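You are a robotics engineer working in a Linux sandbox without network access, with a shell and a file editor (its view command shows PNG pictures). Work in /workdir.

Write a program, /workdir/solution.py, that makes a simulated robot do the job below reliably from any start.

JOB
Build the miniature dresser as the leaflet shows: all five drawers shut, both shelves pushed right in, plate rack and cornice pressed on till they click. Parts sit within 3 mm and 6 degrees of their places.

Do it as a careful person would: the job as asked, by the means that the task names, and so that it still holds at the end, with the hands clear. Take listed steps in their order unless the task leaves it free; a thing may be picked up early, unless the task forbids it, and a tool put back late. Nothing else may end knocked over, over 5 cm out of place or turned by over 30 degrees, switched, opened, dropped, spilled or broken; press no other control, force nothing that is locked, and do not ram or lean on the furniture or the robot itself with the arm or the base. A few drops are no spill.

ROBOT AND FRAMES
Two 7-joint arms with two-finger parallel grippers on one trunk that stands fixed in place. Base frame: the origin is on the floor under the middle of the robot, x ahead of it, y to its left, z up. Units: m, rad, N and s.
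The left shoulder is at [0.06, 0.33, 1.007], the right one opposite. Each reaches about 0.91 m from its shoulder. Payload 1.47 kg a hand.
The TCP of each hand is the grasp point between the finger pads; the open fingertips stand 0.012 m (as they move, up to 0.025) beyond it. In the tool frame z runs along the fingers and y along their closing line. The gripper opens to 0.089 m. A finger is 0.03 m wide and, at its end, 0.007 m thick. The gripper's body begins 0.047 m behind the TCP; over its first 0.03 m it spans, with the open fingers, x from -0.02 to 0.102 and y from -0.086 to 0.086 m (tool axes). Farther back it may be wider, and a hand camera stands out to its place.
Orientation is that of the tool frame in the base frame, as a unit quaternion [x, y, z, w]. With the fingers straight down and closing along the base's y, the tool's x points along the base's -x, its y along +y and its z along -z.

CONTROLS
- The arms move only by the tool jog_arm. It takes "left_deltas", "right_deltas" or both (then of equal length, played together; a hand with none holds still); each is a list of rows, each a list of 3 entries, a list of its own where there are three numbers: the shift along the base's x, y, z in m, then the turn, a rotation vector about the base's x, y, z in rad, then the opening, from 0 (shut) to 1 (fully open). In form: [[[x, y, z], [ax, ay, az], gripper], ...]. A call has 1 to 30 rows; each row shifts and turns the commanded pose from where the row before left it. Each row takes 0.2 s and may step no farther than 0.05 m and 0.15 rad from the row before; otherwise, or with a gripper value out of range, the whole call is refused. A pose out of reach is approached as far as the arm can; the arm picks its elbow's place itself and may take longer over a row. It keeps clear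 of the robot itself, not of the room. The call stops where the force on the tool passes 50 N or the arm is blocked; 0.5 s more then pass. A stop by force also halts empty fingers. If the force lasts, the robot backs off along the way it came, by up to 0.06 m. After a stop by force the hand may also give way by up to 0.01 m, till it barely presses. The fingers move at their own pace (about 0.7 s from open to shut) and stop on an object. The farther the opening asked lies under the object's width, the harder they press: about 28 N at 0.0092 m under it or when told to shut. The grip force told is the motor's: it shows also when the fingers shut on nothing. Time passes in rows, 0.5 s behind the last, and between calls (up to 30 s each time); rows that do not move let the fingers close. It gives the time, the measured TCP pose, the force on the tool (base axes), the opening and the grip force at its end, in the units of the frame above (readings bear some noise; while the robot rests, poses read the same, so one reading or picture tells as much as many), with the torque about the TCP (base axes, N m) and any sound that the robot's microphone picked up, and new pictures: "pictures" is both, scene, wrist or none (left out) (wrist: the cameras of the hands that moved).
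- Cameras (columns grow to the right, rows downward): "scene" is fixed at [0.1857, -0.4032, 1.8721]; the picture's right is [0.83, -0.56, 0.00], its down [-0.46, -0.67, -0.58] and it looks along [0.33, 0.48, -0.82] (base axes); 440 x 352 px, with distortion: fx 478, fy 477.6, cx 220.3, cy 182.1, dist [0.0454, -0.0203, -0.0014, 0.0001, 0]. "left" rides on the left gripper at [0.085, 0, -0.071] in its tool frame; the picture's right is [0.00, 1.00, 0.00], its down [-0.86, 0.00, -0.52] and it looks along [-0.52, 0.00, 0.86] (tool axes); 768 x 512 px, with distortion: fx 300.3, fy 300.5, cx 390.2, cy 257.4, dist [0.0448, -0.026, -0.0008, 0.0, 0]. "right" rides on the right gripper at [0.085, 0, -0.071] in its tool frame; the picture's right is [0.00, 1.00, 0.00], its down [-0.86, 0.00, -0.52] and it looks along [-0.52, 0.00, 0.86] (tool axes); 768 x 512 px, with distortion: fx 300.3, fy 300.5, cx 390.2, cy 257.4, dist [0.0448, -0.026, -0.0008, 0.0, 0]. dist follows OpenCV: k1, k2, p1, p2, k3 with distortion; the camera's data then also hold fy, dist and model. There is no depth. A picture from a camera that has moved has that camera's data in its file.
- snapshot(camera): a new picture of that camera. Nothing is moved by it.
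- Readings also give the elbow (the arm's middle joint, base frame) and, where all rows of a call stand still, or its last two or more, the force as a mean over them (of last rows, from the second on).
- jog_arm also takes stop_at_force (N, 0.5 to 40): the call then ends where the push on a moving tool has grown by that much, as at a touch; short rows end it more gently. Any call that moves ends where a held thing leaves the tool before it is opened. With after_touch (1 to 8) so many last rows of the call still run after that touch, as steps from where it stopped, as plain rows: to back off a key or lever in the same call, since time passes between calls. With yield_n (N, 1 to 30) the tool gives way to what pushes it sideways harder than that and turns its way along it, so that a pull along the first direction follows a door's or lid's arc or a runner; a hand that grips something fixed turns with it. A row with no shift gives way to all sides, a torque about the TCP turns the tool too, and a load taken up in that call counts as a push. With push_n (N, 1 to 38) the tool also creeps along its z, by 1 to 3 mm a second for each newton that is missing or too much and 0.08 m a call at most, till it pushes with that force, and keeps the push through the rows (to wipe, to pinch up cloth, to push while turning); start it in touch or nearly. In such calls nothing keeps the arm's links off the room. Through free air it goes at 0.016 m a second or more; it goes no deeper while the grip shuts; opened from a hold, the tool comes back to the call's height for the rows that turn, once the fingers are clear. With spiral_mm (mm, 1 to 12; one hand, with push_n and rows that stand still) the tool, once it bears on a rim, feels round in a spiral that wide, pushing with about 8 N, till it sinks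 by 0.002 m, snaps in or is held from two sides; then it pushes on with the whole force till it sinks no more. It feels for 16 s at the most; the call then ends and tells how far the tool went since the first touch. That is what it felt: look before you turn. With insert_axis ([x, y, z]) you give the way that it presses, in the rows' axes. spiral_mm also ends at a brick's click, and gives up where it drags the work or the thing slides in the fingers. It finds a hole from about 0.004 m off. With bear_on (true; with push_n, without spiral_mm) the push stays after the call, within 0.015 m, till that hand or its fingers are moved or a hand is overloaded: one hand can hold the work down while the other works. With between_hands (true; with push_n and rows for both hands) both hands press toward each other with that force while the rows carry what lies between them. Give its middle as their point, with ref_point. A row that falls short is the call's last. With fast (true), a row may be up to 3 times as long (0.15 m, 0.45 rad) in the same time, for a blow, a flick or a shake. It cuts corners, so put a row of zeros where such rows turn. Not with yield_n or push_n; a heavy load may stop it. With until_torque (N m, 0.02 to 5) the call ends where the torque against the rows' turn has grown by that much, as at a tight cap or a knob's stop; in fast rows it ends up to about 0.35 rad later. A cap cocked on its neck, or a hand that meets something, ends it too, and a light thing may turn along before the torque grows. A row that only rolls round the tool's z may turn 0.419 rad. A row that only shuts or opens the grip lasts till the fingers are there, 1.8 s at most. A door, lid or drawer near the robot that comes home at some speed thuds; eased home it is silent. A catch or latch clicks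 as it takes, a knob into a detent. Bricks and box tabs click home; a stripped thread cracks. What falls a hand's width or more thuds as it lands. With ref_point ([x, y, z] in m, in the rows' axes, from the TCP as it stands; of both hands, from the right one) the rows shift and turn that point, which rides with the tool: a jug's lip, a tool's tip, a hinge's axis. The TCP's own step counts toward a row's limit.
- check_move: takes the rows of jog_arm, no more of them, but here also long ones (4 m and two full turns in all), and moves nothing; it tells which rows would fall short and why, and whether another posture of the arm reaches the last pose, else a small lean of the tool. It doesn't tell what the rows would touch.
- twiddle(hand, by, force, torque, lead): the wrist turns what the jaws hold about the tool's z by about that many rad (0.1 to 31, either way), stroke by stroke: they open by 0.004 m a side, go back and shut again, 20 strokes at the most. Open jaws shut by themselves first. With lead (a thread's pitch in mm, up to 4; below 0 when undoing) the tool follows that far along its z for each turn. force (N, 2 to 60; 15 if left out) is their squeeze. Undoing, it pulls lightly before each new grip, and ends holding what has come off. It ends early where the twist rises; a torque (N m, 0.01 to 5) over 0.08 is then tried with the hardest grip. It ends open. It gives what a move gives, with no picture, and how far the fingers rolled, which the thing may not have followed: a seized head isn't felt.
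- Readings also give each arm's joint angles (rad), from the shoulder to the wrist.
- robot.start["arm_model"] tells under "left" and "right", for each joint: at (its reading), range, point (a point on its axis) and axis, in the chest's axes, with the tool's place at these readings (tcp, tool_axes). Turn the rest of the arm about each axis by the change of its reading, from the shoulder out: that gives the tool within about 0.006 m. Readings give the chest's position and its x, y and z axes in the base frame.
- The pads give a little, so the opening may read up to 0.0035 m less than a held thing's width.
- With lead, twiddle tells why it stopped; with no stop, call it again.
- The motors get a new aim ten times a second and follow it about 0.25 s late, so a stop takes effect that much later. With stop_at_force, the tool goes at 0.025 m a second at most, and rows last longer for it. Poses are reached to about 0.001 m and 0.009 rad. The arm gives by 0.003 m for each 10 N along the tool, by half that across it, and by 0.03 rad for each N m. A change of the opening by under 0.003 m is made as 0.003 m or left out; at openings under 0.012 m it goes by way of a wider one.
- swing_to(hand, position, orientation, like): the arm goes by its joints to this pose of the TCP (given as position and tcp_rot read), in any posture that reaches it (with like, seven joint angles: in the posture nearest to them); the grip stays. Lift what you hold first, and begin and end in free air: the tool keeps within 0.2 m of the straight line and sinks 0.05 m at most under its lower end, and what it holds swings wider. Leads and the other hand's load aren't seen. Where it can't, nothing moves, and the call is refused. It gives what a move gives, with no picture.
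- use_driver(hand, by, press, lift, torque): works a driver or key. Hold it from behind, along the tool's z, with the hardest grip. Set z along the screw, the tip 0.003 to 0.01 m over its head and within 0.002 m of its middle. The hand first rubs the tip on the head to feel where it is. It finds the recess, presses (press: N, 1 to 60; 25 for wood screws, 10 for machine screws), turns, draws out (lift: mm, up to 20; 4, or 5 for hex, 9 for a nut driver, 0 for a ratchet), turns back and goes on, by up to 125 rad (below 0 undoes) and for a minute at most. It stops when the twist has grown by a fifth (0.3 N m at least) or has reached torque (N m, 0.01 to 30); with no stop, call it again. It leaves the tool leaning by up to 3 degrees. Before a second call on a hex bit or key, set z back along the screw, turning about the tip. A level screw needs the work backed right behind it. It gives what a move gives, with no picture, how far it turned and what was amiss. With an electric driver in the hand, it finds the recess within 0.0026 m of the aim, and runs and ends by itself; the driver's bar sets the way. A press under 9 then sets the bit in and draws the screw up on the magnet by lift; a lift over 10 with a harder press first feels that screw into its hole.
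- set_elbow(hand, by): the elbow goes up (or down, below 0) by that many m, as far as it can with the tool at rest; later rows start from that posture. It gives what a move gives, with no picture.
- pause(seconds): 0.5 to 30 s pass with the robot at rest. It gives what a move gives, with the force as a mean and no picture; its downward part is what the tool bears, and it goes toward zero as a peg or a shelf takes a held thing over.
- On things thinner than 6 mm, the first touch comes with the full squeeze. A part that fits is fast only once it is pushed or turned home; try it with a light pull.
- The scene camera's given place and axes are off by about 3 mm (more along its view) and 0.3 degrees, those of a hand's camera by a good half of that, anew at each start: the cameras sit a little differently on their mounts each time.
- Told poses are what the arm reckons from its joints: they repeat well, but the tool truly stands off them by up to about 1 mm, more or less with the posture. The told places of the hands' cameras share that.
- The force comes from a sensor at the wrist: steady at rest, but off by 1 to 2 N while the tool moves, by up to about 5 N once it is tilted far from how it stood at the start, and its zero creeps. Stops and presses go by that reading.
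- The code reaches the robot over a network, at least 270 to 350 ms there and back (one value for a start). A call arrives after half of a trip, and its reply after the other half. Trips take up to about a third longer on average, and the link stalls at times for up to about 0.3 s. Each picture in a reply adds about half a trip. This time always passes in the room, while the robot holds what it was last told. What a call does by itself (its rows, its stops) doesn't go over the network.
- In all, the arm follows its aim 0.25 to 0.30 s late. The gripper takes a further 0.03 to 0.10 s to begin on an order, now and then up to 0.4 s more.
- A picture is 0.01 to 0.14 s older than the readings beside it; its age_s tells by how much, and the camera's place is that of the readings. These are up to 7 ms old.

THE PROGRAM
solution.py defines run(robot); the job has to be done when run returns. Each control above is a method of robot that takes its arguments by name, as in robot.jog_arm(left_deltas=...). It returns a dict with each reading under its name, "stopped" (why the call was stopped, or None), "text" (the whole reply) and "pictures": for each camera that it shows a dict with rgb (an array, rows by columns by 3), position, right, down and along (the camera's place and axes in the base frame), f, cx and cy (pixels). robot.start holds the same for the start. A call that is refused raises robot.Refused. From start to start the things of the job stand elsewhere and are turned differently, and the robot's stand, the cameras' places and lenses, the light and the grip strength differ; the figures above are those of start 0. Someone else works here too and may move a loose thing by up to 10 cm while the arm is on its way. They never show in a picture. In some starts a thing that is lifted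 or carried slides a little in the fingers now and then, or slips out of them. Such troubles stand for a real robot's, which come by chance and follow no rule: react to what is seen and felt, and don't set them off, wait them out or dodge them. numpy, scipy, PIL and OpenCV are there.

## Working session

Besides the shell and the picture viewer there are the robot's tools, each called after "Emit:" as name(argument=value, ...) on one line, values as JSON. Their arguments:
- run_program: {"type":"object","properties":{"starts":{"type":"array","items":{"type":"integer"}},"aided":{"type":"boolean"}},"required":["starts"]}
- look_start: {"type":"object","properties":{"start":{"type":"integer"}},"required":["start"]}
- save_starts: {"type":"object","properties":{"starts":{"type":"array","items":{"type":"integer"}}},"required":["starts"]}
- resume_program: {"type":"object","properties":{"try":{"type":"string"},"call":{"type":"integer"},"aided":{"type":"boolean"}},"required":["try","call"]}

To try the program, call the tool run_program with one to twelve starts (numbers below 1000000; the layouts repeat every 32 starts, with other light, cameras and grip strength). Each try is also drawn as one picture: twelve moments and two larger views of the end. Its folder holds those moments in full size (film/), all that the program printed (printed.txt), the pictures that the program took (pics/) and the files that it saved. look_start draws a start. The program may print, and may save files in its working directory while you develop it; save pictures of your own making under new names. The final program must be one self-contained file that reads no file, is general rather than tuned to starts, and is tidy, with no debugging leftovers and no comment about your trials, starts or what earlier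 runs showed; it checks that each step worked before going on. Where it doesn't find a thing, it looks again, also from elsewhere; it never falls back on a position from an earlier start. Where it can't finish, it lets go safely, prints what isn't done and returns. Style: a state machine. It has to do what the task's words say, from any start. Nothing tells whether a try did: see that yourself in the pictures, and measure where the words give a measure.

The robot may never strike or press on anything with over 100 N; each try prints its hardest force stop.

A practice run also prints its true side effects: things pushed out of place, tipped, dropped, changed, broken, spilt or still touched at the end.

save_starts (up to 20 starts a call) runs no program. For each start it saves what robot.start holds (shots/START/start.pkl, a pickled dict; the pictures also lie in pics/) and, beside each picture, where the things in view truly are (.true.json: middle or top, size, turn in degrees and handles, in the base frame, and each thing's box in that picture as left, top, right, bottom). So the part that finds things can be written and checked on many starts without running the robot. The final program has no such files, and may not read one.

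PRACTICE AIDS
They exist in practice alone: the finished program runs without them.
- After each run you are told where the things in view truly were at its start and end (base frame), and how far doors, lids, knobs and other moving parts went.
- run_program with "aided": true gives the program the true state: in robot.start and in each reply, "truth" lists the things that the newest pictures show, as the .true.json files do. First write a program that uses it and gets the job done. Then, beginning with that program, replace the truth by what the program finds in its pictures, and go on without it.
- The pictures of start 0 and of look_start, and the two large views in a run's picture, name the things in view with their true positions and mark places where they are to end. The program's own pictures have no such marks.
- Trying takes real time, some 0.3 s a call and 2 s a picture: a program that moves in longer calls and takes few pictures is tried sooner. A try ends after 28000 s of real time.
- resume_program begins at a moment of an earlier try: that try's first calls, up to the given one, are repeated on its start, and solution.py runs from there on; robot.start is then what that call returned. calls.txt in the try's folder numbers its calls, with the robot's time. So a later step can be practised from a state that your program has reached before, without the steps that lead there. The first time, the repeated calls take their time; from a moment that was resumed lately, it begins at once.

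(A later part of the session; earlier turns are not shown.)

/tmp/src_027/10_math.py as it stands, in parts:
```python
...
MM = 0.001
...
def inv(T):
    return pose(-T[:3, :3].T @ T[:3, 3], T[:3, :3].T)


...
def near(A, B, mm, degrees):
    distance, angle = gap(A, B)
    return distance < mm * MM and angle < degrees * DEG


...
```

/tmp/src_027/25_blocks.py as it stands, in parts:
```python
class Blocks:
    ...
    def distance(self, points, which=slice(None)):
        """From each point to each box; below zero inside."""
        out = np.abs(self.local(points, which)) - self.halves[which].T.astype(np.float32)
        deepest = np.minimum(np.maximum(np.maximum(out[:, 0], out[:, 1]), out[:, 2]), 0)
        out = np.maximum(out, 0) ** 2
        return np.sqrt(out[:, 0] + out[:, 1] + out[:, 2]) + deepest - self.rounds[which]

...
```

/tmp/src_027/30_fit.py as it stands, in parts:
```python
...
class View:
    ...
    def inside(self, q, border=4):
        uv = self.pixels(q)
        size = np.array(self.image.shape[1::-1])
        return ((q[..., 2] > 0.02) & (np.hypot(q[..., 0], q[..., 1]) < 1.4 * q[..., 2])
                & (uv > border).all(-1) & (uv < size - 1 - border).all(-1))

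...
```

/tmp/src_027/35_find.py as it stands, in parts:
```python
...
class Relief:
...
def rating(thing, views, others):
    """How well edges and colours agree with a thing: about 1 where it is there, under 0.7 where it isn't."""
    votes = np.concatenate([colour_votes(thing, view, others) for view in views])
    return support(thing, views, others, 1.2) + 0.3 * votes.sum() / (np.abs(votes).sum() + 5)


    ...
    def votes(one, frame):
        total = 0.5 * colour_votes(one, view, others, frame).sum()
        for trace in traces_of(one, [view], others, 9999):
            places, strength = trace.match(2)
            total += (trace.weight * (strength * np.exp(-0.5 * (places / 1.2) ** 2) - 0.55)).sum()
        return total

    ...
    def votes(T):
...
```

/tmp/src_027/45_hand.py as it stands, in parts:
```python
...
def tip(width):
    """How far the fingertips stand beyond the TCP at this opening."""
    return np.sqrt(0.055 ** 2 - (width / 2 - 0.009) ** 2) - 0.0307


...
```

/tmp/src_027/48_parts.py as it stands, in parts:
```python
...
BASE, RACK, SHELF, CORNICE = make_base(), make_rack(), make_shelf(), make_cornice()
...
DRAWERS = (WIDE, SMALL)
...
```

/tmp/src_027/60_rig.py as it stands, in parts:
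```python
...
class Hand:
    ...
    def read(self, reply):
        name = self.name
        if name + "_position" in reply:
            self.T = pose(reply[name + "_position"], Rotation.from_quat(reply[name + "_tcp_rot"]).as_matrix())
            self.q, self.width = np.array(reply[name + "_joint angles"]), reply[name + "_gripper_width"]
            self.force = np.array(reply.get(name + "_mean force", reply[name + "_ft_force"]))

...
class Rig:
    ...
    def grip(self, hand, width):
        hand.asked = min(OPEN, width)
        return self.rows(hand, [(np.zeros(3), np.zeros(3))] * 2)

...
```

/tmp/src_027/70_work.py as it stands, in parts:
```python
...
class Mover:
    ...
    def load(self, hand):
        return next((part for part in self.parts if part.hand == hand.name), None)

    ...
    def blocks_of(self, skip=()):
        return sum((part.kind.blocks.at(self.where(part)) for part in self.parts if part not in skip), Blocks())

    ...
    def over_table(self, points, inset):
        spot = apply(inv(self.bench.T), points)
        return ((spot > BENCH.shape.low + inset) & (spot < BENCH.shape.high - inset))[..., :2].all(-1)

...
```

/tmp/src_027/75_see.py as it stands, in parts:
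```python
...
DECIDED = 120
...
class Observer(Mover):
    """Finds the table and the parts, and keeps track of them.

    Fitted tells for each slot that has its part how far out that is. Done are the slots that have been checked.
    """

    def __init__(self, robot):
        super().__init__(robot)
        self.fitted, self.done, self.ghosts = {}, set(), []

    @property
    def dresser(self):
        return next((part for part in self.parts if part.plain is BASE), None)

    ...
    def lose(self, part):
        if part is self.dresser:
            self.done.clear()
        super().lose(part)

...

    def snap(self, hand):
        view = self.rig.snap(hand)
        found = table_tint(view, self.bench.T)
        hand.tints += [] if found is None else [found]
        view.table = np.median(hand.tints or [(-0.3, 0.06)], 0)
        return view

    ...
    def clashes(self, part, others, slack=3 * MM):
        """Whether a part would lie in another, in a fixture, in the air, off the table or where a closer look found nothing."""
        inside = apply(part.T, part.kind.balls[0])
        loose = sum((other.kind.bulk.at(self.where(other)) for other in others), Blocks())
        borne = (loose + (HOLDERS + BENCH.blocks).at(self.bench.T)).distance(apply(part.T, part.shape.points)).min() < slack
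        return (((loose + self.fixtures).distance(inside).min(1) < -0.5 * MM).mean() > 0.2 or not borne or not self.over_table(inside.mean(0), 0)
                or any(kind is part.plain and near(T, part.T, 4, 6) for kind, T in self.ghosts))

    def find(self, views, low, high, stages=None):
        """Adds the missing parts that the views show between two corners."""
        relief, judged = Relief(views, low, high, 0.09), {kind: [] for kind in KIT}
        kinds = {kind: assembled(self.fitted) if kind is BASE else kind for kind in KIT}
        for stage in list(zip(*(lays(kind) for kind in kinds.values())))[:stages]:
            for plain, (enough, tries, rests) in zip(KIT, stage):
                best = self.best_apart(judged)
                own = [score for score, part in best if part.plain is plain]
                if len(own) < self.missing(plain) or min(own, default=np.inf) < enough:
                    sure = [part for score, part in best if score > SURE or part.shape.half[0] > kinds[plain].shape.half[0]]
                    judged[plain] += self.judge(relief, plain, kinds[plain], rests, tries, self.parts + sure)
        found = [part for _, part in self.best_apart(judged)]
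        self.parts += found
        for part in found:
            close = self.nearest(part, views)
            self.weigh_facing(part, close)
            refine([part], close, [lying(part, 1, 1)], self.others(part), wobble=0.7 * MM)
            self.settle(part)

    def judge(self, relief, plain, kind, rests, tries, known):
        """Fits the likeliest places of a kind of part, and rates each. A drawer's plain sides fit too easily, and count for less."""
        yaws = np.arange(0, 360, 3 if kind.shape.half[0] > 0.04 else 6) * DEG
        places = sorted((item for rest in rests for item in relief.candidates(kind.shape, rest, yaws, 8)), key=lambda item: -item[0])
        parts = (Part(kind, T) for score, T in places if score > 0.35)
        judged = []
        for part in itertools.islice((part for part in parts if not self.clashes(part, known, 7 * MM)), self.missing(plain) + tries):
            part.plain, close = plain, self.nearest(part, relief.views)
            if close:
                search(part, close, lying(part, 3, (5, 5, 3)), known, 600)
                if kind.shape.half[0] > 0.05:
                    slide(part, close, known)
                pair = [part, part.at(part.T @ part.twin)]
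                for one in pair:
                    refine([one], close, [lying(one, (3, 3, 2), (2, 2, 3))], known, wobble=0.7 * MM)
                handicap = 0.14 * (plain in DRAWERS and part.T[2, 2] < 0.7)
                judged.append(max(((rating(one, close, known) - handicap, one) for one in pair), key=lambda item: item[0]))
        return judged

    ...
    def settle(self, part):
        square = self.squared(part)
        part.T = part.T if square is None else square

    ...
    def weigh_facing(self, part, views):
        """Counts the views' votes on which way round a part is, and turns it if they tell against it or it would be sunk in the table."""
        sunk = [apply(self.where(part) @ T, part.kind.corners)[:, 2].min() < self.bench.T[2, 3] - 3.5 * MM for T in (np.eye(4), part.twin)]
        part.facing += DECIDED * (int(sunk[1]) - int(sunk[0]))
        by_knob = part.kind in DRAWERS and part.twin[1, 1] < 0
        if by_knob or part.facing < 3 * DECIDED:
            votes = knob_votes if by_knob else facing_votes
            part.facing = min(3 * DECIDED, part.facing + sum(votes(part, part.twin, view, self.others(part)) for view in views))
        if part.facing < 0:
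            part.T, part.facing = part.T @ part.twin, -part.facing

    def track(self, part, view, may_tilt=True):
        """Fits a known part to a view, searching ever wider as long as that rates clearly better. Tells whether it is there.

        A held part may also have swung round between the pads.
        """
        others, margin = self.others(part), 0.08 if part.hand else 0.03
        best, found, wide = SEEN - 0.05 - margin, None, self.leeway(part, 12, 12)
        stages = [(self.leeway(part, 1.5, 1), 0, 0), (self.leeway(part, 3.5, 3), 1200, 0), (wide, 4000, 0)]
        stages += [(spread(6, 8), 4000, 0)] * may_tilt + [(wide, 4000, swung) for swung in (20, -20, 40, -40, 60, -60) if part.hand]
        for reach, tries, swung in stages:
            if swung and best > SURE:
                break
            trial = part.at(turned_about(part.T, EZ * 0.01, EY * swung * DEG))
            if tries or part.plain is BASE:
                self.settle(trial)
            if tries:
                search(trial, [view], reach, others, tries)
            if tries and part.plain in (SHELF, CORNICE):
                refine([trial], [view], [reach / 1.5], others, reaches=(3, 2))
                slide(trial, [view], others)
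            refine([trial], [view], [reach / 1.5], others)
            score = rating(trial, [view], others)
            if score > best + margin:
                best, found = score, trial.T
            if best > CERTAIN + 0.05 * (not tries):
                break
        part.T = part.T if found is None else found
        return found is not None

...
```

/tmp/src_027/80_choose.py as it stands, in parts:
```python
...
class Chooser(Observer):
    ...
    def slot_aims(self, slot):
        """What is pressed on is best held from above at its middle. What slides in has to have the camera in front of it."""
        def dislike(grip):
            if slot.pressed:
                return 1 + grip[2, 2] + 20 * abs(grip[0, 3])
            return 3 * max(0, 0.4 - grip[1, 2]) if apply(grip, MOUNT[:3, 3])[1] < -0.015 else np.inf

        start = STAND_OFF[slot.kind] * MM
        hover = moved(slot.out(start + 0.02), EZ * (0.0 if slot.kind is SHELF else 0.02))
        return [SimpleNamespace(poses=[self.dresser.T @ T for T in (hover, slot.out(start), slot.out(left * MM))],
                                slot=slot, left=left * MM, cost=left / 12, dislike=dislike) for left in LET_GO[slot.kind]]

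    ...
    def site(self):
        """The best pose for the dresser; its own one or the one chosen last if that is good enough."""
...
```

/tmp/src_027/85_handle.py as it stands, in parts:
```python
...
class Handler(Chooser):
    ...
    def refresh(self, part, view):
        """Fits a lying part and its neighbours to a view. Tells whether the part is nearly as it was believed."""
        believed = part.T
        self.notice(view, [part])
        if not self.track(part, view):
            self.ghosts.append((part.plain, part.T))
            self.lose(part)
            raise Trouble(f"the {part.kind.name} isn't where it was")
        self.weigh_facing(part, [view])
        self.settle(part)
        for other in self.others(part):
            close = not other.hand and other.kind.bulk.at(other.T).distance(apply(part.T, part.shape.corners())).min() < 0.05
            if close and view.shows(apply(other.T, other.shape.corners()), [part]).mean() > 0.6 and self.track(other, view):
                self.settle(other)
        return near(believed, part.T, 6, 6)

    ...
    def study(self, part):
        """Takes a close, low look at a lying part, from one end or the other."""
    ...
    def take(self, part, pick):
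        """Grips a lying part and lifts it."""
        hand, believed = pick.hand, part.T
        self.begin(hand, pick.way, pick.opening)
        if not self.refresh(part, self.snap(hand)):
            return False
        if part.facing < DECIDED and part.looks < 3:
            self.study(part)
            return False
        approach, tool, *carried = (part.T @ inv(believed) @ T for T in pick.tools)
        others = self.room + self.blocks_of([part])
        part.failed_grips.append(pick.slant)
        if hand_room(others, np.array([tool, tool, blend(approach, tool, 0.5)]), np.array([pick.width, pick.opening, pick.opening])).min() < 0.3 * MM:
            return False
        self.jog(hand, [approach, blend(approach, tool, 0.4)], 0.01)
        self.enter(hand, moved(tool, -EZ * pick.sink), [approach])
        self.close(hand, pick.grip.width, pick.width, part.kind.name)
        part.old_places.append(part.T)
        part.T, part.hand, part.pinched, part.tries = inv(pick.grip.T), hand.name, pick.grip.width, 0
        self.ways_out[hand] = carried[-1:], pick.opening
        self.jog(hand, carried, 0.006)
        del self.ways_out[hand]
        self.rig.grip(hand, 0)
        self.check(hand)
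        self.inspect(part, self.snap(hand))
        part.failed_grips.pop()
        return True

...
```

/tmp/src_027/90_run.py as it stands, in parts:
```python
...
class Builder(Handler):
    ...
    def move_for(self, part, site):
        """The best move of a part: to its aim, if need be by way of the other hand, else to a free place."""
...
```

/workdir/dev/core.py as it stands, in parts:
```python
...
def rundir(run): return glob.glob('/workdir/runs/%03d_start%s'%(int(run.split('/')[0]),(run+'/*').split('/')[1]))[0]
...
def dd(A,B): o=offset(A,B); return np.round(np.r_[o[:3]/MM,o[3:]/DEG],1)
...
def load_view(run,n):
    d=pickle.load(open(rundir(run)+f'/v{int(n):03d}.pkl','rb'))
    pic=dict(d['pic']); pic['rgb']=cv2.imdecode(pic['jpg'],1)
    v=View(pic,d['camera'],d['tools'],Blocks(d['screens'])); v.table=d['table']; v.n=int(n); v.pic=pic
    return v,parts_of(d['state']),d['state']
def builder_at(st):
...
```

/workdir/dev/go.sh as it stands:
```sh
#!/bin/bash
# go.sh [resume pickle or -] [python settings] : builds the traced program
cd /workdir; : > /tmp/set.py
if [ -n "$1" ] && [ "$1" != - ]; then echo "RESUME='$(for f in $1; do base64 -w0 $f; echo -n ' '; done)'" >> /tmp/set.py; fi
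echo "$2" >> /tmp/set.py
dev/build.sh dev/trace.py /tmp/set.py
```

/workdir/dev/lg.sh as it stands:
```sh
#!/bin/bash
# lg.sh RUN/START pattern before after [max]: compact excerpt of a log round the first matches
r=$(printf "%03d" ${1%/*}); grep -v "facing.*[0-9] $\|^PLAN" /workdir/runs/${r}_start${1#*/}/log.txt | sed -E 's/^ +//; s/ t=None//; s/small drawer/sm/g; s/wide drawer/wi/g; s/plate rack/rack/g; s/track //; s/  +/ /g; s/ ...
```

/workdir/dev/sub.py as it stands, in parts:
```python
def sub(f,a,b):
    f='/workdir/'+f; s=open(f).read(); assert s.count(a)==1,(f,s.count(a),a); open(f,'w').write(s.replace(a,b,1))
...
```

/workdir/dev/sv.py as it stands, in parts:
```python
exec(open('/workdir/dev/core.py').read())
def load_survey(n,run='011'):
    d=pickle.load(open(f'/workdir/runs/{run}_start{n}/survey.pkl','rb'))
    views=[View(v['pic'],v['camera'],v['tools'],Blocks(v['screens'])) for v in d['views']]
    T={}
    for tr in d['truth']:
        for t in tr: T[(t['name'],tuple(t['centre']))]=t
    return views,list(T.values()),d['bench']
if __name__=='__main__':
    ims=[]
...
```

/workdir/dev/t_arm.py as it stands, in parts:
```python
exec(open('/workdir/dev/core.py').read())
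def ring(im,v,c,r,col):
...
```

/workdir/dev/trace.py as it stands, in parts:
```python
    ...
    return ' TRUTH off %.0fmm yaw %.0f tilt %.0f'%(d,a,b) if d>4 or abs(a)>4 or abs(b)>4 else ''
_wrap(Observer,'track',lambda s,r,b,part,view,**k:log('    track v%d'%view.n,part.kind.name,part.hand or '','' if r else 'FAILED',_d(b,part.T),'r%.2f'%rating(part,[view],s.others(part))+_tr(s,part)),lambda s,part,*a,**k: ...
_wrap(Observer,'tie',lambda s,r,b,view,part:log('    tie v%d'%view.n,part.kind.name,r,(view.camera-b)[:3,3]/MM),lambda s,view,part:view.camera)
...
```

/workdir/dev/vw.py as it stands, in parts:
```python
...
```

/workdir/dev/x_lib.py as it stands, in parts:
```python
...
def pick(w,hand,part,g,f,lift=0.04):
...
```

```bash
cd /workdir; cat > /tmp/e.py <<'E'
exec(open('/workdir/dev/sub.py').read())
f='src/75_see.py'
sub(f,'''    Fitted tells for each slot that has its part how far out that is. Done are the slots that have been checked.
''','''    Fitted tells for each slot that has its part how far out that is. Done are the slots that have been checked.
    Ghosts are parts as they were believed to lie until a close look didn't show them.
''')
sub(f,'''    def snap(self, hand):
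''','''    def hiding(self, part):
        return [*self.others(part), self.leaflet]

    def ghosts_of(self, part):
        return [ghost for ghost in self.ghosts
                if ghost.plain is part.plain and any(near(ghost.T, T, 4, 6) for T in (part.T, part.T @ part.twin))]

    def snap(self, hand):
''')
sub(f,'''        """Whether a part would lie in another, in a fixture, in the air, off the table or where a closer look found nothing."""''',
'''        """Whether a part would lie in another, in a fixture, in the air or off the table."""''')
sub(f,'''        return (((loose + self.fixtures).distance(inside).min(1) < -0.5 * MM).mean() > 0.2 or not borne or not self.over_table(inside.mean(0), 0)
                or any(kind is part.plain and near(T, part.T, 4, 6) for kind, T in self.ghosts))
''','''        return ((loose + self.fixtures).distance(inside).min(1) < -0.5 * MM).mean() > 0.2 or not borne or not self.over_table(inside.mean(0), 0)
''')
sub(f,'''            self.settle(part)

    def judge(''','''            self.settle(part)
            part.failed_grips = [slant for ghost in self.ghosts_of(part) for slant in ghost.failed_grips]

    def judge(''')
sub(f,'''        """Fits the likeliest places of a kind of part, and rates each. A drawer's plain sides fit too easily, and count for less."""''',
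'''        """Fits the likeliest places of a kind of part, and rates each.

        A drawer's plain sides fit too easily and count for less, as does the place of a ghost.
        """''')
sub(f,'''                handicap = 0.14 * (plain in DRAWERS and part.T[2, 2] < 0.7)
''','''                handicap = 0.14 * ((plain in DRAWERS and part.T[2, 2] < 0.7) + len(self.ghosts_of(part)))
''')
sub(f,'''sum(votes(part, part.twin, view, self.others(part)) for view in views))''','''sum(votes(part, part.twin, view, self.hiding(part)) for view in views))''')
sub(f,'''        others, margin = self.others(part), 0.08''','''        others, margin = self.hiding(part), 0.08''')
f='src/85_handle.py'
sub(f,'''self.ghosts.append((part.plain, part.T))''','''self.ghosts.append(part)''')
sub(f,'''        if not self.refresh(part, self.snap(hand)):
            return False
        if part.facing < DECIDED and part.looks < 3:
            self.study(part)
            return False
        approach, tool, *carried = (part.T @ inv(believed) @ T for T in pick.tools)
        others = self.room + self.blocks_of([part])
        part.failed_grips.append(pick.slant)
''','''        part.failed_grips.append(pick.slant)
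        in_place = self.refresh(part, self.snap(hand))
        if not in_place or (part.facing < DECIDED and part.looks < 3):
            part.failed_grips.pop()
            if in_place:
                self.study(part)
            return False
        approach, tool, *carried = (part.T @ inv(believed) @ T for T in pick.tools)
        others = self.room + self.blocks_of([part])
''')
sub('dev/trace.py',"rating(part,[view],s.others(part))","rating(part,[view],s.hiding(part))")
E
python3 /tmp/e.py
cat > /tmp/t1.py <<'E'
exec(open('/workdir/dev/core.py').read())
_,parts,st0=load_view('27/11',69)
w=builder_at(st0)
rack=[p for p in w.parts if p.kind is RACK][0]
T0=rack.T
for n in (70,71,72):
    v,_,_=load_view('27/11',n); rack.T=T0
    print(n,w.track(rack,v),dd(T0,rack.T),rating(rack,[v],w.hiding(rack)))
rack.T=T0
w.ghosts.append(rack); w.lose(rack); rack.failed_grips=[1]
bj=w.best_apart
def ba(j):
    r=bj(j); ba.last=r; return r
w.best_apart=ba
spot=w.gone[0]
t=time.time()
w.find([load_view('27/11',n)[0] for n in (71,72)],spot-0.17,spot+0.17)
print([(round(s,2),p.kind.name,dd(T0,p.T),p.failed_grips) for s,p in ba.last],time.time()-t)
E
python3 /tmp/t1.py
```

```text
70 True [ 0.7  1.   1.6 -0.   0.5  0.3] 1.2200673416519097
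71 True [ 0.6  1.3  1.7 -0.6 -0.1 -0.1] 1.1594762322080443
72 True [ 0.5  0.   0.5 -0.2  0.2  0.1] 1.2101375289166603
[(np.float64(0.8), 'plate rack', array([ 0.5,  0.9,  1.2, -0.3,  0.1, -0.1]), [1])] 52.716392040252686
```

```bash
cd /workdir; cat dev/t_find.py; ls runs | sed 's/_start/\//' | tr '\n' ' '; for s in 8 19 24; do echo "== $s"; W=170 dev/lg.sh 27/$s TROUBLE 5 6 4; done
```

```text
exec(open('/workdir/dev/vw.py').read().split("if __name__")[0])
exec(open('/workdir/dev/sv.py').read().split("if __name__")[0].split('\n',1)[1])
exec(open('/workdir/dev/mock.py').read().split("exec(open('/workdir/dev/core.py').read())")[1].split("if __name__")[0])
for a in sys.argv[1:]:
    n=a.split('/')[-1]; r=Fake(n); w=Observer(r); t=time.time()
    if '/' in a:
        st=None; views=[]
        for k in range(1,12):
            v,parts,st=load_view(a,k)
            if parts and views and len(views)>=7: break
            views.append(v)
            if parts: break
        views=views[-7:]; truth=truth_of(int(n)%32); w.furnish(st['bench'],st['leaflet'])
    else:
        views,truth,bT=load_survey(n); w.find_table(r.start['pictures'])
        tints=[table_tint(v,bT) for v in views]
        for i,v in enumerate(views): v.table=np.median([x for x in (tints[:4] if i<4 else tints[4:]) if x is not None],0)
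        refine([w.bench], views, [spread((5, 5, 0.5), (0, 0, 0.4))], wobble=1 * MM, reaches=(8, 5, 3, 2))
        search(w.leaflet, views, spread((45, 35, 0), (0, 0, 7)), (), 6000); refine([w.leaflet], views, [spread((5, 5, 0), (0, 0, 1))], wobble=1 * MM)
        w.furnish(w.bench.T,w.leaflet.T)
    w.find(views,*apply(w.bench.T,WORK_AREA)); o=[]
    for p in sorted(w.parts,key=lambda p:p.kind.name):
        tt=[x for x in truth if KN.get(x['name']) is p.kind]; c=apply(p.T,p.shape.centre); x=min(tt,key=lambda x:np.linalg.norm(c-x['centre']))
        d,ang=gap(p.T@pose(p.shape.centre),true_pose(x)@pose(p.shape.centre)); bad=d>0.004 or ang>5*DEG
        if bad or p.kind is CORNICE or p.facing<120: o.append('%s%s %.0f,%.0f r%.2f f%d'%('!'*int(bad),p.kind.name[:2],d*1000,ang/DEG,rating(p,w.nearest(p,views),w.others(p)),p.facing))
    print(a,'%.0fs'%(time.time()-t),len(w.parts),' | '.join(o),flush=True)
002/1 004/0 005/19 006/0 007/0 008/0 009/0 010/1 010/4 011/1 011/11 011/13 011/23 011/28 011/3 011/30 011/31 011/4 011/5 012/0 013/0 014/0 015/0 016/0 016/1 016/2 016/3 016/5 016/6 017/0 017/1 017/2 017/3 017/5 017/6 017/7 017/8 018/1 018/10 018/11 018/13 018/17 018/2 018/23 018/30 018/4 018/6 018/7 018/8 019/8 020/8 021/11 022/8 023/12 023/14 023/15 023/16 023/18 023/19 023/20 023/21 023/22 023/24 023/25 023/9 024/19 025/19 026/2 027/11 027/14 027/15 027/19 027/23 027/24 027/26 027/27 027/28 027/29 027/31 027/8 == 8
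v22 wi [-0.7 -1.2 0.1|0 0 -0.1] r1.20
v22 sm [0 1.4 0.2|0 0 0.3] r1.17
closed 57.8 (57.7..57.7) [04 06 0.35]
call 95 jog_arm STOP stopped in row 8 (left hand): the held thing left the tool; the commanded pose is now the measured one [] {} [([0.1, -0.4, -0.3], 0.0), ([0.2, 0.3, -
LOSE wi (0.607 0.432 0.771 y-148 t0) v 22
TROUBLE the wi has slipped out of the left hand call 95 v 22
RECOVER right wi call 95 t=259.9 cpu 99
SURVEY right wi call 97 t=263.2 cpu 99
found [('wi', '(0.615 0.418 0.744 y-148 t0)', 325)]
FETCH right wi call 105 cpu 102
move wi l c2.1 pick 0,58,4.71,3.14 g[ 0. 20. 30.] o74 table (0.544 0.311 0.731 y-90 t0) o74
v25 wi [-0.9 -0.6 0|0 0 0] r1.17
--
DELIVER rack call 324 cpu 243
move rack l c1.2 pick - g[38. 0. 99.] o38 slot left 0 o44
call 328 swing_to STOP stopped (left hand): the held thing left the tool; the commanded pose is now the measured one [] {} [([-0.6, -1.2, -1.5], 0.0), ([-0.1, 0.2, -0.6],
swing left calls 1 len 1.47 dev 1.06 [1.59, 1.11, -1.78, 2.28, 1.48, 1.21, 0.45] [1.48, 1.18, -1.49, 1.33, 0.71, 1.38, -1.97]
LOSE rack (0.593 0.167 0.814 y30 t28) v 67
TROUBLE the rack has slipped out of the left hand call 328 v 67
RECOVER rack call 328 t=827.6 cpu 243
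SURVEY rack call 328 t=827.6 cpu 243
found [('rack', '(0.604 0.252 0.745 y51 t90)', 360)]
FETCH rack call 334 cpu 254
move rack l c4.3 pick 0,6,5.76,0 g[ 61. -23. 47.] o22 slot left 0 o22
v70 rack [0.4 0.6 0.3|0 0.2 0] r1.19
--
v93 shelf right [0 -0.1 -0.6|0 0.3 -0.2] r1.18
DELIVER upper shelf call 461 cpu 334
move shelf r c2.3 pick - g[-11. 12. 22.] o34 -> l 2,11,1.83,0 g[ 37. -18. 6.] at [ 0.59 -0.15 0.88] slot left 6 o21
call 462 jog_arm STOP stopped in row 12 (right hand): the held thing left the tool; the commanded pose is now the measured one ['heard: thud'] {'heard': 'thud'} [([0.7, 0
LOSE shelf (0.575 -0.139 0.858 y-143 t25) v 93
TROUBLE the shelf has slipped out of the right hand call 462 v 93
RECOVER upper shelf call 462 t=1172.9 cpu 339
SURVEY upper shelf call 462 t=1172.9 cpu 339
v94 cornice [1.3 -0.7 0.7|0 0 0.1] r1.10
found [('shelf', '(0.516 097 0.759 y-159 t95)', 351)]
FETCH upper shelf call 468 cpu 355
move shelf l c2.8 pick 2,3,4.97,0 g[-5. 38. 2.] o19 -> r 2,11,1.83,0 g[ 5. -17. 6.] at [ 0.58 02 0.99] slot left 6 o21
--
tie v122 cornice True [ 1.43 09 1.73]
v122 base [-0.6 -0.6 -0.1|-0.5 -0.2 -0.1] r1.01
measure v122 [0.9 0.5 11.5|0.5 -0.2 -0.1] left 11.7 aside 1.1 ang 0.6 dresser [-0.4 -0.2 0|-0.2 -0.1 0]
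call 614 jog_arm STOP stopped in row 5 (left hand): the held thing left the tool; the commanded pose is now the measured one [] {} [([0.3, -0.1, 0.4], 0.0), ([-0.9, 0.3, 
LOSE cornice (0.632 0.051 0.903 y-127 t0) v 122
TROUBLE the cornice has slipped out of the left hand call 614 v 122
RECOVER cornice call 614 t=1561.2 cpu 454
CHECK cornice call 616 t=1564.3 cpu 454
v123 base FAILED [0 0 0|0 0 0] r0.09 TRUTH off 39mm yaw 0 tilt -86
LOSE base (0.621 0.060 0.730 y-126 t0) v 123
TROUBLE the dresser isn't where it was call 621 v 123
RECOVER cornice call 621 cpu 459
== 19
v23 base [-0.1 0.1 -0.7|-0.1 0.1 0] r1.20
measure v23 [0.1 -70.5 20.5|0.2 -0.2 -0.2] left 70.7 aside 20.7 ang 0.4 dresser [-0.1 0.1 -0.7|-0.1 0.1 0]
tips right c2.1 [-0.5 -0.29 -0.82] [-12.55 8.3 92.74]
v24 base FAILED [0 0 0|0 0 0] r0.15 TRUTH off 63mm yaw 0 tilt 0
LOSE base (0.575 0.080 0.730 y-115 t0) v 24
TROUBLE the dresser isn't where it was call 91 v 24
RECOVER left wi call 91 cpu 111
SURVEY left wi call 91 cpu 111
v26 rack [0.5 -0.6 -0.1|0 -0.1 0] r1.06
found [('base', '(0.611 0.131 0.766 y-116 t0)', 115)]
DELIVER left wi call 98 cpu 116
move wi l c3.6 pick - g[ 0. -4. 33.] o68 table (0.611 055 0.731 y-90 t0) o68
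--
closed 13.2 (3.0..16.3) [-0.42 0.11 4.39]
v73 rack left [-0.9 0.2 -1.4|0 -0.3 0] r1.18
DELIVER right sm call 361 cpu 230
move rack l c8.5 pick - g[-21. 12. -4.] o13 table (0.629 0.260 0.827 y135 t180) o19
LOSE rack (0.629 0.259 0.867 y135 t180) v 73
TROUBLE the rack has slipped out of the left hand call 362 v 73
RECOVER right sm call 362 t=837.5 cpu 230
SURVEY right sm call 362 t=837.5 cpu 230
call 363 swing_to STOP stopped (left hand): the held thing left the tool; the commanded pose is now the measured one ['heard: thud'] {'heard': 'thud'} [([-0.2, -0.4, 0.1]
swing left calls 1 len 0.79 dev 0.79 [0.41, 0.55, -0.35, 1.6, 0.22, 1.04, -0.79] [0.47, 0.29, -0.28, 1.91, 0.01, 0.91, -2.25]
TROUBLE the left arm was stopped (stopped (left hand): the held thing left the tool; the commanded pose is now the measured one) call 363 v 73
RECOVER right sm call 363 t=838.8 cpu 230
SURVEY right sm call 363 t=838.8 cpu 230
found [('rack', '(0.660 0.307 0.745 y131 t90)', 360)]
FETCH right sm call 388 cpu 254
move sm l c7.9 pick 0,37,4.71,3.14 g[ 0. -2. 30.] o53 slot left 21 o47
v81 sm [-0.1 -0.8 0|0 0 0.1] r1.19
== 24
v27 wi left [0 0.4 0.6|-0.3 0 0] r1.09
DELIVER right wi call 115 cpu 105
move wi l c2.7 pick - g[-0. -5. 32.] o68 slot left 21 o74
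call 121 jog_arm STOP stopped in row 7 (left hand): the held thing left the tool; the commanded pose is now the measured one [] {} [([0.7, 0.1, 0.7], 0.0), ([-0.1, 0.3, 0
LOSE wi (0.521 0.192 0.772 y-110 t0) v 27
TROUBLE the wi has slipped out of the left hand call 121 v 27
RECOVER right wi call 121 t=306.4 cpu 106
SURVEY right wi call 121 t=306.4 cpu 106
facing wi 0 -> 260 TURNED
found [('wi', '(0.563 0.256 0.743 y-106 t0)', 260)]
FETCH right wi call 129 cpu 109
move wi l c5.0 pick 0,58,4.97,3.14 g[ 0. -4. 33.] o74 slot left 21 o74
--
gauge v38 right wi -0.1
FETCH left sm call 176 cpu 128
move sm l c6.8 pick 0,37,4.71,3.14 g[ 0. -2. 30.] o53 slot left 21 o47
v39 sm FAILED [0 0 0|0 0 0] r0.44 TRUTH off 25mm yaw 27 tilt 0
LOSE sm (0.681 0.160 0.730 y-73 t0) v 39
TROUBLE the sm isn't where it was call 180 v 39
RECOVER left sm call 180 cpu 132
SURVEY left sm call 180 cpu 132
v40 cornice [0.3 -0.9 0.8|0 0 0.1] r1.25
facing sm 0 -> 325 TURNED
found [('sm', '(0.673 0.172 0.738 y-100 t0)', 325)]
FETCH left sm call 186 cpu 134
--
v66 shelf [0.3 -0.4 -1.1|0.1 -0.4 -0.2] r1.17
closed 14.4 (3.0..18.7) [ 1.66 -1.43 4.86]
v67 rack left [0.1 0.1 -0.4|0.1 -0.4 0] r1.16
DELIVER rack call 333 cpu 196
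move rack l c2.6 pick - g[ 32. 12. 102.] o13 slot left 0 o9
TROUBLE the robot refused a move (it found no way there; nothing moved) call 334 v 67
swing left calls 2 len 0.95 dev 0.11 [1.0, 1.16, -1.02, 0.93, 1.73, 1.31, 1.64] [1.25, 0.98, -1.12, 1.13, 0.98, 1.25, 09]
TROUBLE the robot refused a move (it found no way there; nothing moved) call 336 v 67
swing left calls 2 len 0.94 dev 0.11 [1.22, 0.94, -1.04, 1.13, 0.91, 1.22, 07] [1.49, 0.79, -1.22, 1.32, 0.22, 1.17, -1.82]
v68 rack left [0.1 -0.1 -0.1|-0.1 -0.1 0] r1.16
tie v69 rack True [-0.56 0.09 -1.36]
v69 base [1.0 1.0 0|0.2 -0.1 -0.1] r1.13
measure v69 [-0.3 -0.8 50.8|-0.3 -0.1 0] left 50.9 aside 0.9 ang 0.3 dresser [1.2 1.1 0.2|0.2 -0.2 -0.2]
v70 rack left [-0.3 0 0|-0.1 0.1 0] r1.17
```

```bash
cd /workdir; W=230 dev/lg.sh 27/8 "call 614 jog" 22 45 1; grep -E "^ *61[0-9]|^ *62[0-1]" runs/027_start8/calls.txt | cut -c1-260
```

```text
v114 base [0.5 2.7 0.5|0.3 -0.2 -0.3] r0.88
gauge v114 upper shelf 0.5
FETCH cornice call 580 cpu 428
move cornice l c1.1 pick 1,34,4.71,0 g[ 0. -3. 31.] o50 slot left 0 o50
v115 cornice [-0.7 0.1 -0.3|0 0.1 -0.1] r1.21
v116 cornice [0.5 -0.5 -0.4|0 0 0] r0.95
v116 base [0.7 0 -0.3|-0.2 0 -0.2] r1.08
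FETCH cornice call 591 cpu 438
move cornice l c1.2 pick 1,34,4.71,3.14 g[ 0. -3. 31.] o50 slot left 0 o50
v117 cornice [0 0.6 -0.2|0 -0.1 0] r1.24
closed 34.0 (34.0..34.0) [ 0.18 0.44 08]
v118 cornice left [0.3 0 0.3|0 0 -0.1] r1.22
DELIVER cornice call 601 cpu 444
move cornice l c0.4 pick - g[-0. -3. 31.] o44 slot left 0 o50
v119 cornice left [0 0 -3.9|-0.2 -0.2 -0.2] r1.20
tie v120 cornice True [-0.24 0.36 1.62]
v120 base [0.8 -2.6 -0.3|-0.4 -0.2 0.1] r1.01
measure v120 [0.5 1.6 47.8|0.3 -0.3 -0.1] left 48.1 aside 1.8 ang 0.4 dresser [0.2 -1.7 -0.4|-0.1 0.1 0.3]
v121 cornice left [-0.1 0.3 -0.2|0 0 0] r1.19
tie v122 cornice True [ 1.43 09 1.73]
v122 base [-0.6 -0.6 -0.1|-0.5 -0.2 -0.1] r1.01
measure v122 [0.9 0.5 11.5|0.5 -0.2 -0.1] left 11.7 aside 1.1 ang 0.6 dresser [-0.4 -0.2 0|-0.2 -0.1 0]
call 614 jog_arm STOP stopped in row 5 (left hand): the held thing left the tool; the commanded pose is now the measured one [] {} [([0.3, -0.1, 0.4], 0.0), ([-0.9, 0.3, 0.3], 88.8)]
LOSE cornice (0.632 0.051 0.903 y-127 t0) v 122
TROUBLE the cornice has slipped out of the left hand call 614 v 122
RECOVER cornice call 614 t=1561.2 cpu 454
CHECK cornice call 616 t=1564.3 cpu 454
v123 base FAILED [0 0 0|0 0 0] r0.09 TRUTH off 39mm yaw 0 tilt -86
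LOSE base (0.621 0.060 0.730 y-126 t0) v 123
TROUBLE the dresser isn't where it was call 621 v 123
RECOVER cornice call 621 cpu 459
SURVEY left wi call 621 cpu 459
found [('base', '(0.681 011 0.764 y-129 t86)', 360)]
FETCH left wi call 629 cpu 495
move base l c7.9 pick 2,70,1.57,0 g[-54. -23. 35.] o86 -> r 1,51,3.4,0 g[48. 0. 80.] at [0.62 0.11 0.81] table (0.605 0.060 0.731 y-125 t0) o67
v126 base [-0.4 -0.3 0|-0.1 0 0] r0.93
closed 70 (70.0..70.0) [-0.31 0.11 0. ]
v127 base left [0.2 -0.6 -0.1|-0.3 0 -0.7] r0.83
DELIVER left wi call 638 cpu 531
move base l c2.8 pick - g[-54. -23. 35.] o80 -> r 1,51,3.4,0 g[48. 0. 80.] at [0.62 0.11 0.81] table (0.605 0.060 0.731 y-125 t0) o67
v128 base left [0.1 0 -0.1|0 0 -0.1] r0.88
swing right calls 1 len 1.48 dev 0.28 [0.48, -0.55, -0.15, 2.1, 08, 1.59, -2.0] [0.95, 0.09, -0.71, 2.3, 1.14, 1.41, -1.48]
v129 base left [1.6 -1.0 0.3|-0.6 -0.2 0] r0.86
closed 50.8 (51.0..51.0) [-0.87 09 0.37]
v130 base right [-0.4 0.1 -0.4|-0.1 -0.2 -0.1] r0.80
DELIVER left wi call 650 cpu 554
move base r c0.1 pick - g[49. -0. 80.] o61 table (0.605 0.060 0.731 y-125 t0) o67
v131 base right [0 0 0|0 0 0] r0.82
v132 base [-0.9 -0.6 -0.3|-0.2 0.1 0.1] r0.88
CHECK left wi call 659 cpu 562
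v133 base [-0.3 2.0 -0.8|0.4 0.1 -0.1] r0.97
gauge v133 left wi -0.1
CHECK right wi call 664 cpu 565
v134 base [-0.2 -0.6 0.2|-0.2 0 -0.1] r1.02
gauge v134 right wi 0.2
CHECK left sm call 672 cpu 569
v135 base [-0.8 0.3 -0.1|0.3 0 0.1] r0.84
gauge v135 left sm -0.3
CHECK middle sm call 677 cpu 573
v136 base [0.2 -0.1 0.1|-0.2 0 0] r0.90
gauge v136 middle sm 1.4
SEAT middle sm call 680 cpu 576
tips left c1.0 [ 0. 0.71 -0.71] [ 0. -49.36 60.81]
v137 base [0.4 -0.1 -0.2|0.1 0 -0.3] r1.06
touch 14 False moved 11.3 short 0.6 [-0.3 0.4 -0.3]
CHECK middle sm call 686 t=1783.7 cpu 578
v138 base [-0.1 2.9 0.2|-0.1 0 0] r0.91
gauge v138 middle sm -0.3
610 1552.1 s jog_arm
611 1552.6 s snapshot
612 1553.9 s snapshot
613 1559.2 s jog_arm
614 1561.2 s jog_arm
615 1563.0 s jog_arm
616 1564.3 s jog_arm
617 1567.7 s swing_to
618 1571.2 s swing_to
619 1572.6 s swing_to
620 1574.2 s jog_arm
621 1574.7 s snapshot
```

```bash
cd /workdir; python3 dev/vw.py 27/8 121 122 123 124 -f
```

```text
(no output)
```

View /workdir/dev/v/a.png

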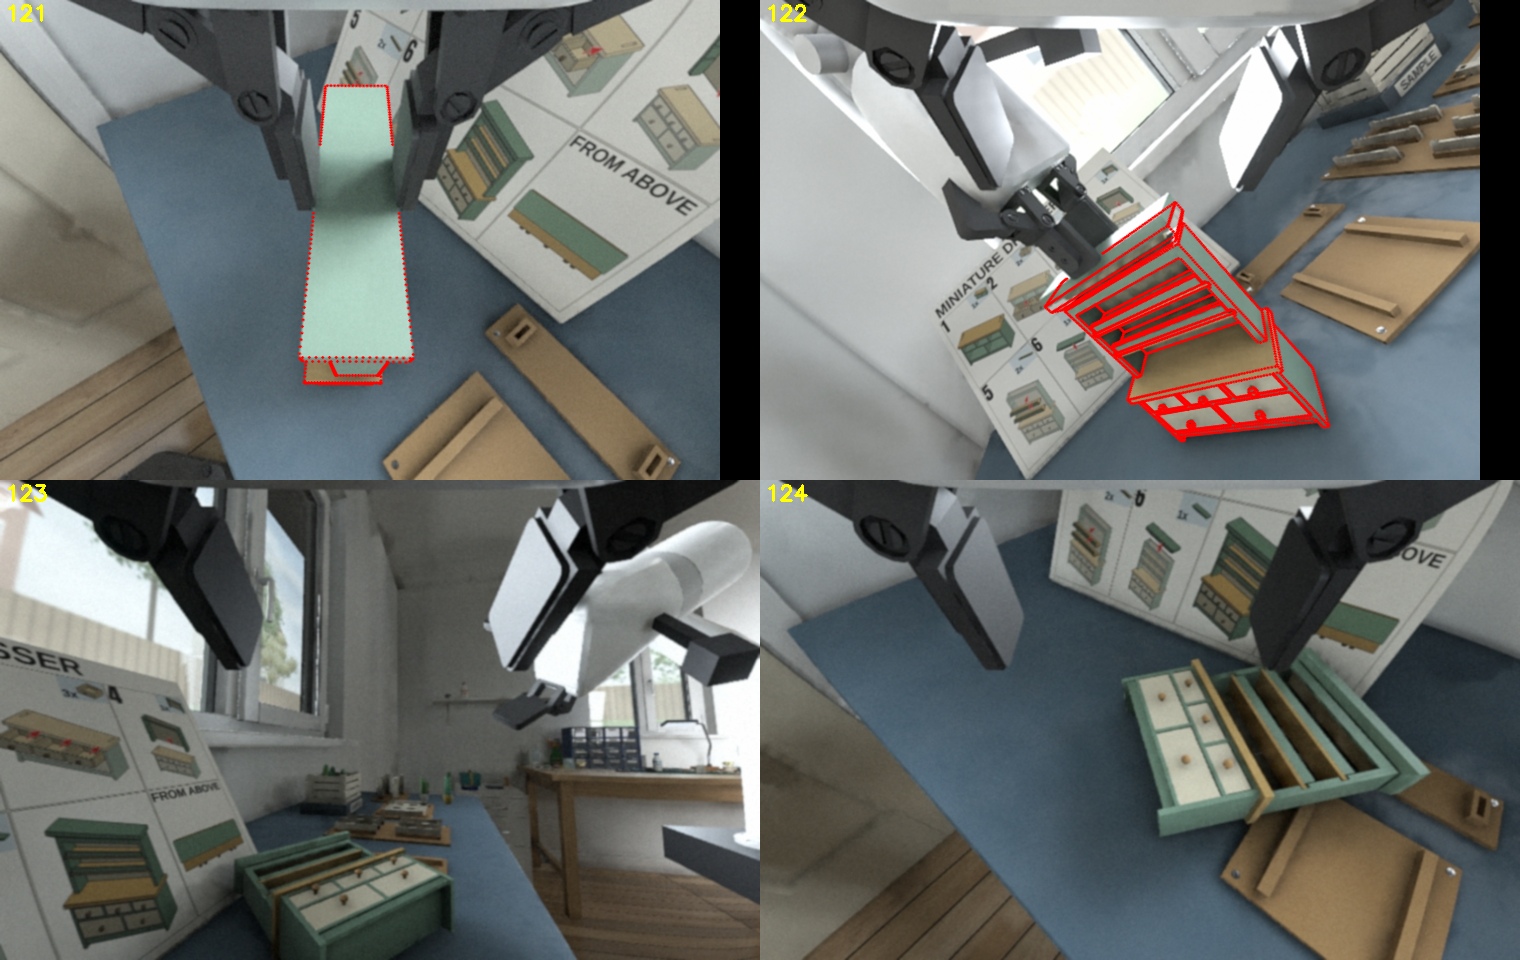

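```bash
cd /workdir; cat > /tmp/t2.py <<'E'
import pickle,glob,numpy as np,collections
res=collections.defaultdict(list)
for f in sorted(glob.glob('/workdir/runs/02[3-7]*/s*.pkl')):
    st=pickle.load(open(f,'rb'))
    for n,T,hand,pi,fa,tw in st['parts']:
        if hand and pi<0.007: res[(n,round(pi*1000,1))].append((f.split('/')[-2][2:].replace('_start','/'),round(st['width'][hand=='right']*1000,1)))
for k,v in res.items():
    d=collections.defaultdict(list)
    for r,w in v: d[r].append(w)
    print(k,dict(d))
E
python3 /tmp/t2.py; python3 dev/vw.py 27/19 72 73 74 75 -f; grep -E "^ *(35[5-9]|36[0-4]) " runs/027_start19/calls.txt
```

```text
('plate rack', np.float64(3.0)) {'3/15': [2.8], '3/18': [2.9], '3/21': [2.7], '3/22': [2.8], '3/25': [2.8], '7/15': [2.8], '7/19': [2.7], '7/23': [2.8], '7/24': [2.9], '7/26': [3.0], '7/28': [2.9], '7/29': [2.9], '7/31': [2.7], '7/8': [2.6, 2.6]}
('shelf', np.float64(3.0)) {'3/15': [2.8], '3/21': [2.7, 2.7], '3/9': [3.2], '7/14': [2.7, 2.7]}
('plate rack', np.float64(6.0)) {'3/9': [6.1], '7/14': [6.1], '7/19': [5.9], '7/27': [6.1], '7/8': [5.9]}
('shelf', np.float64(3.1)) {'7/8': [2.6, 2.6, 2.6, 2.6]}
355 820.0 s snapshot
356 822.8 s jog_arm
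357 825.1 s jog_arm
358 826.5 s jog_arm
359 831.2 s jog_arm
360 832.5 s jog_arm
361 833.0 s snapshot
362 837.5 s jog_arm
363 838.8 s swing_to
364 842.2 s swing_to
```

View /workdir/dev/v/a.png

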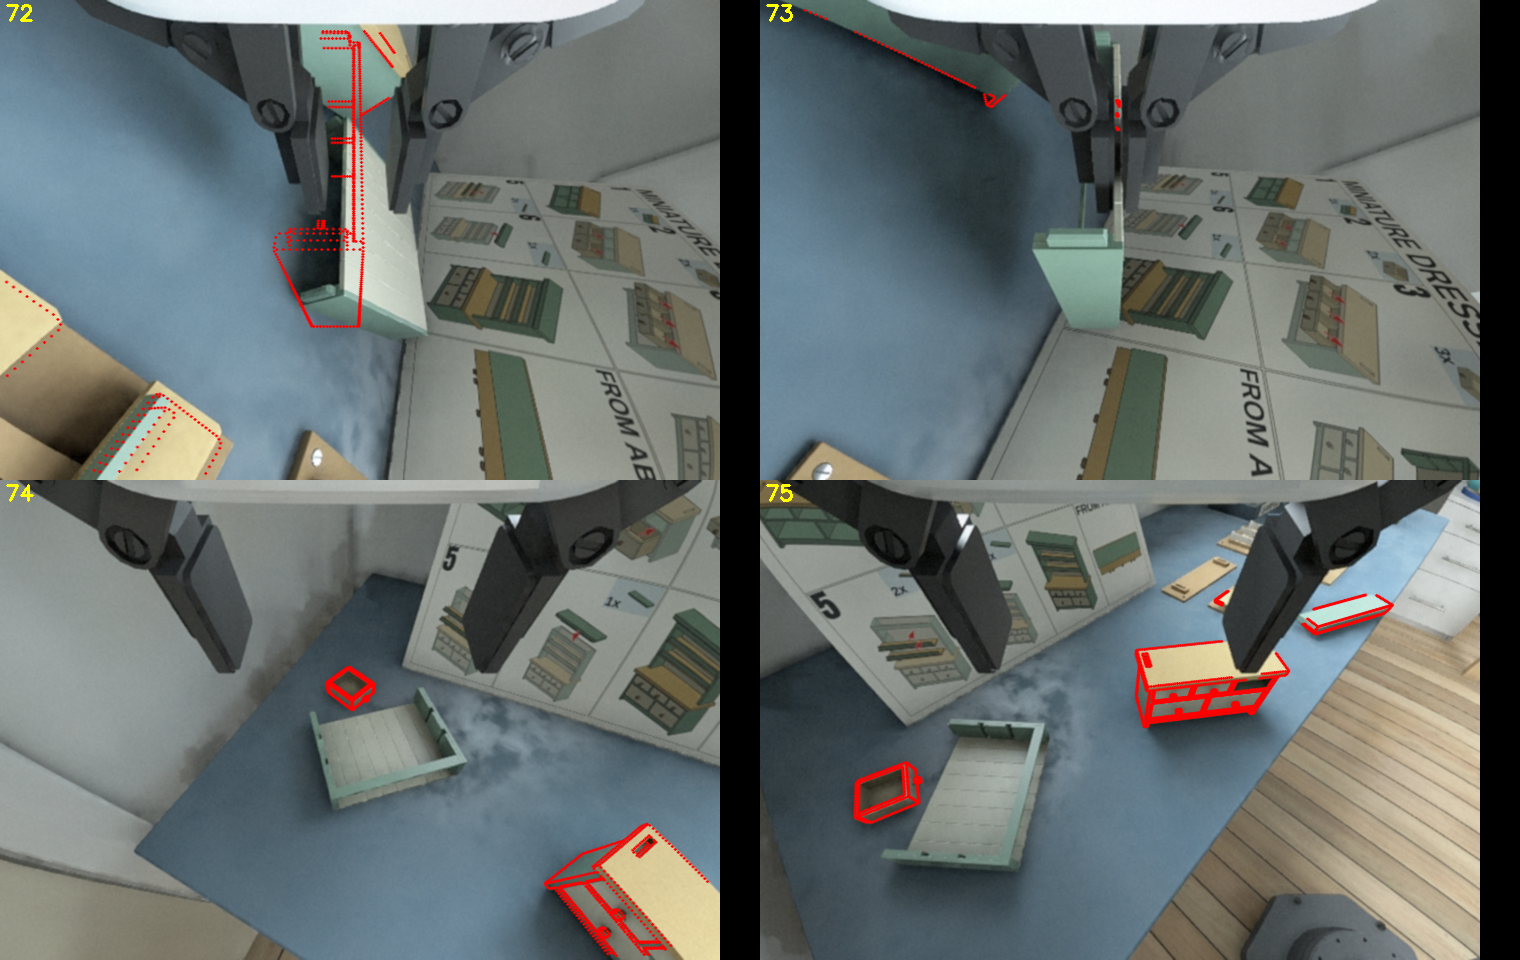

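```bash
cd /workdir; cat > /tmp/e.py <<'E'
exec(open('/workdir/dev/sub.py').read())
f='src/80_choose.py'
sub(f,'''        """What is pressed on is best held from above at its middle. What slides in has to have the camera in front of it."""''',
'''        """What is pressed on is best held deeply, from above, at its middle. What slides in has to have the camera in front of it."""''')
sub(f,'''                return 1 + grip[2, 2] + 20 * abs(grip[0, 3])
''','''                return 1 + grip[2, 2] + 20 * abs(grip[0, 3]) + 300 * max(0, grip[2, 3] - slot.kind.shape.high[2] - 0.015)
''')
E
python3 /tmp/e.py
cat > /tmp/t3.py <<'E'
exec(open('/workdir/dev/core.py').read())
for run,c in (('27/8',580),):
    fs=sorted(glob.glob(rundir(run)+'/s*.pkl')); f=[f for f in fs if int(f[-8:-4])<=c][-1]
    w=builder_at(pickle.load(open(f,'rb'))); p=[p for p in w.parts if p.kind is CORNICE][0]
    m=w.move_for(p,w.site()); print(w.slot.name,m.cost,m.pick.grip.T[:3,3],m.pick.grip.T[:3,2],tip(0.034))
E
python3 /tmp/t3.py; dev/go.sh - "MAX_STEPS=190"; rm -rf /tmp/src_028; cp -r src /tmp/src_028
```

```text
cornice 1.292417440661238 [ 0.     -0.003   0.0275] [-0.  0. -1.] 0.02371507144165116
2984 solution.py
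```

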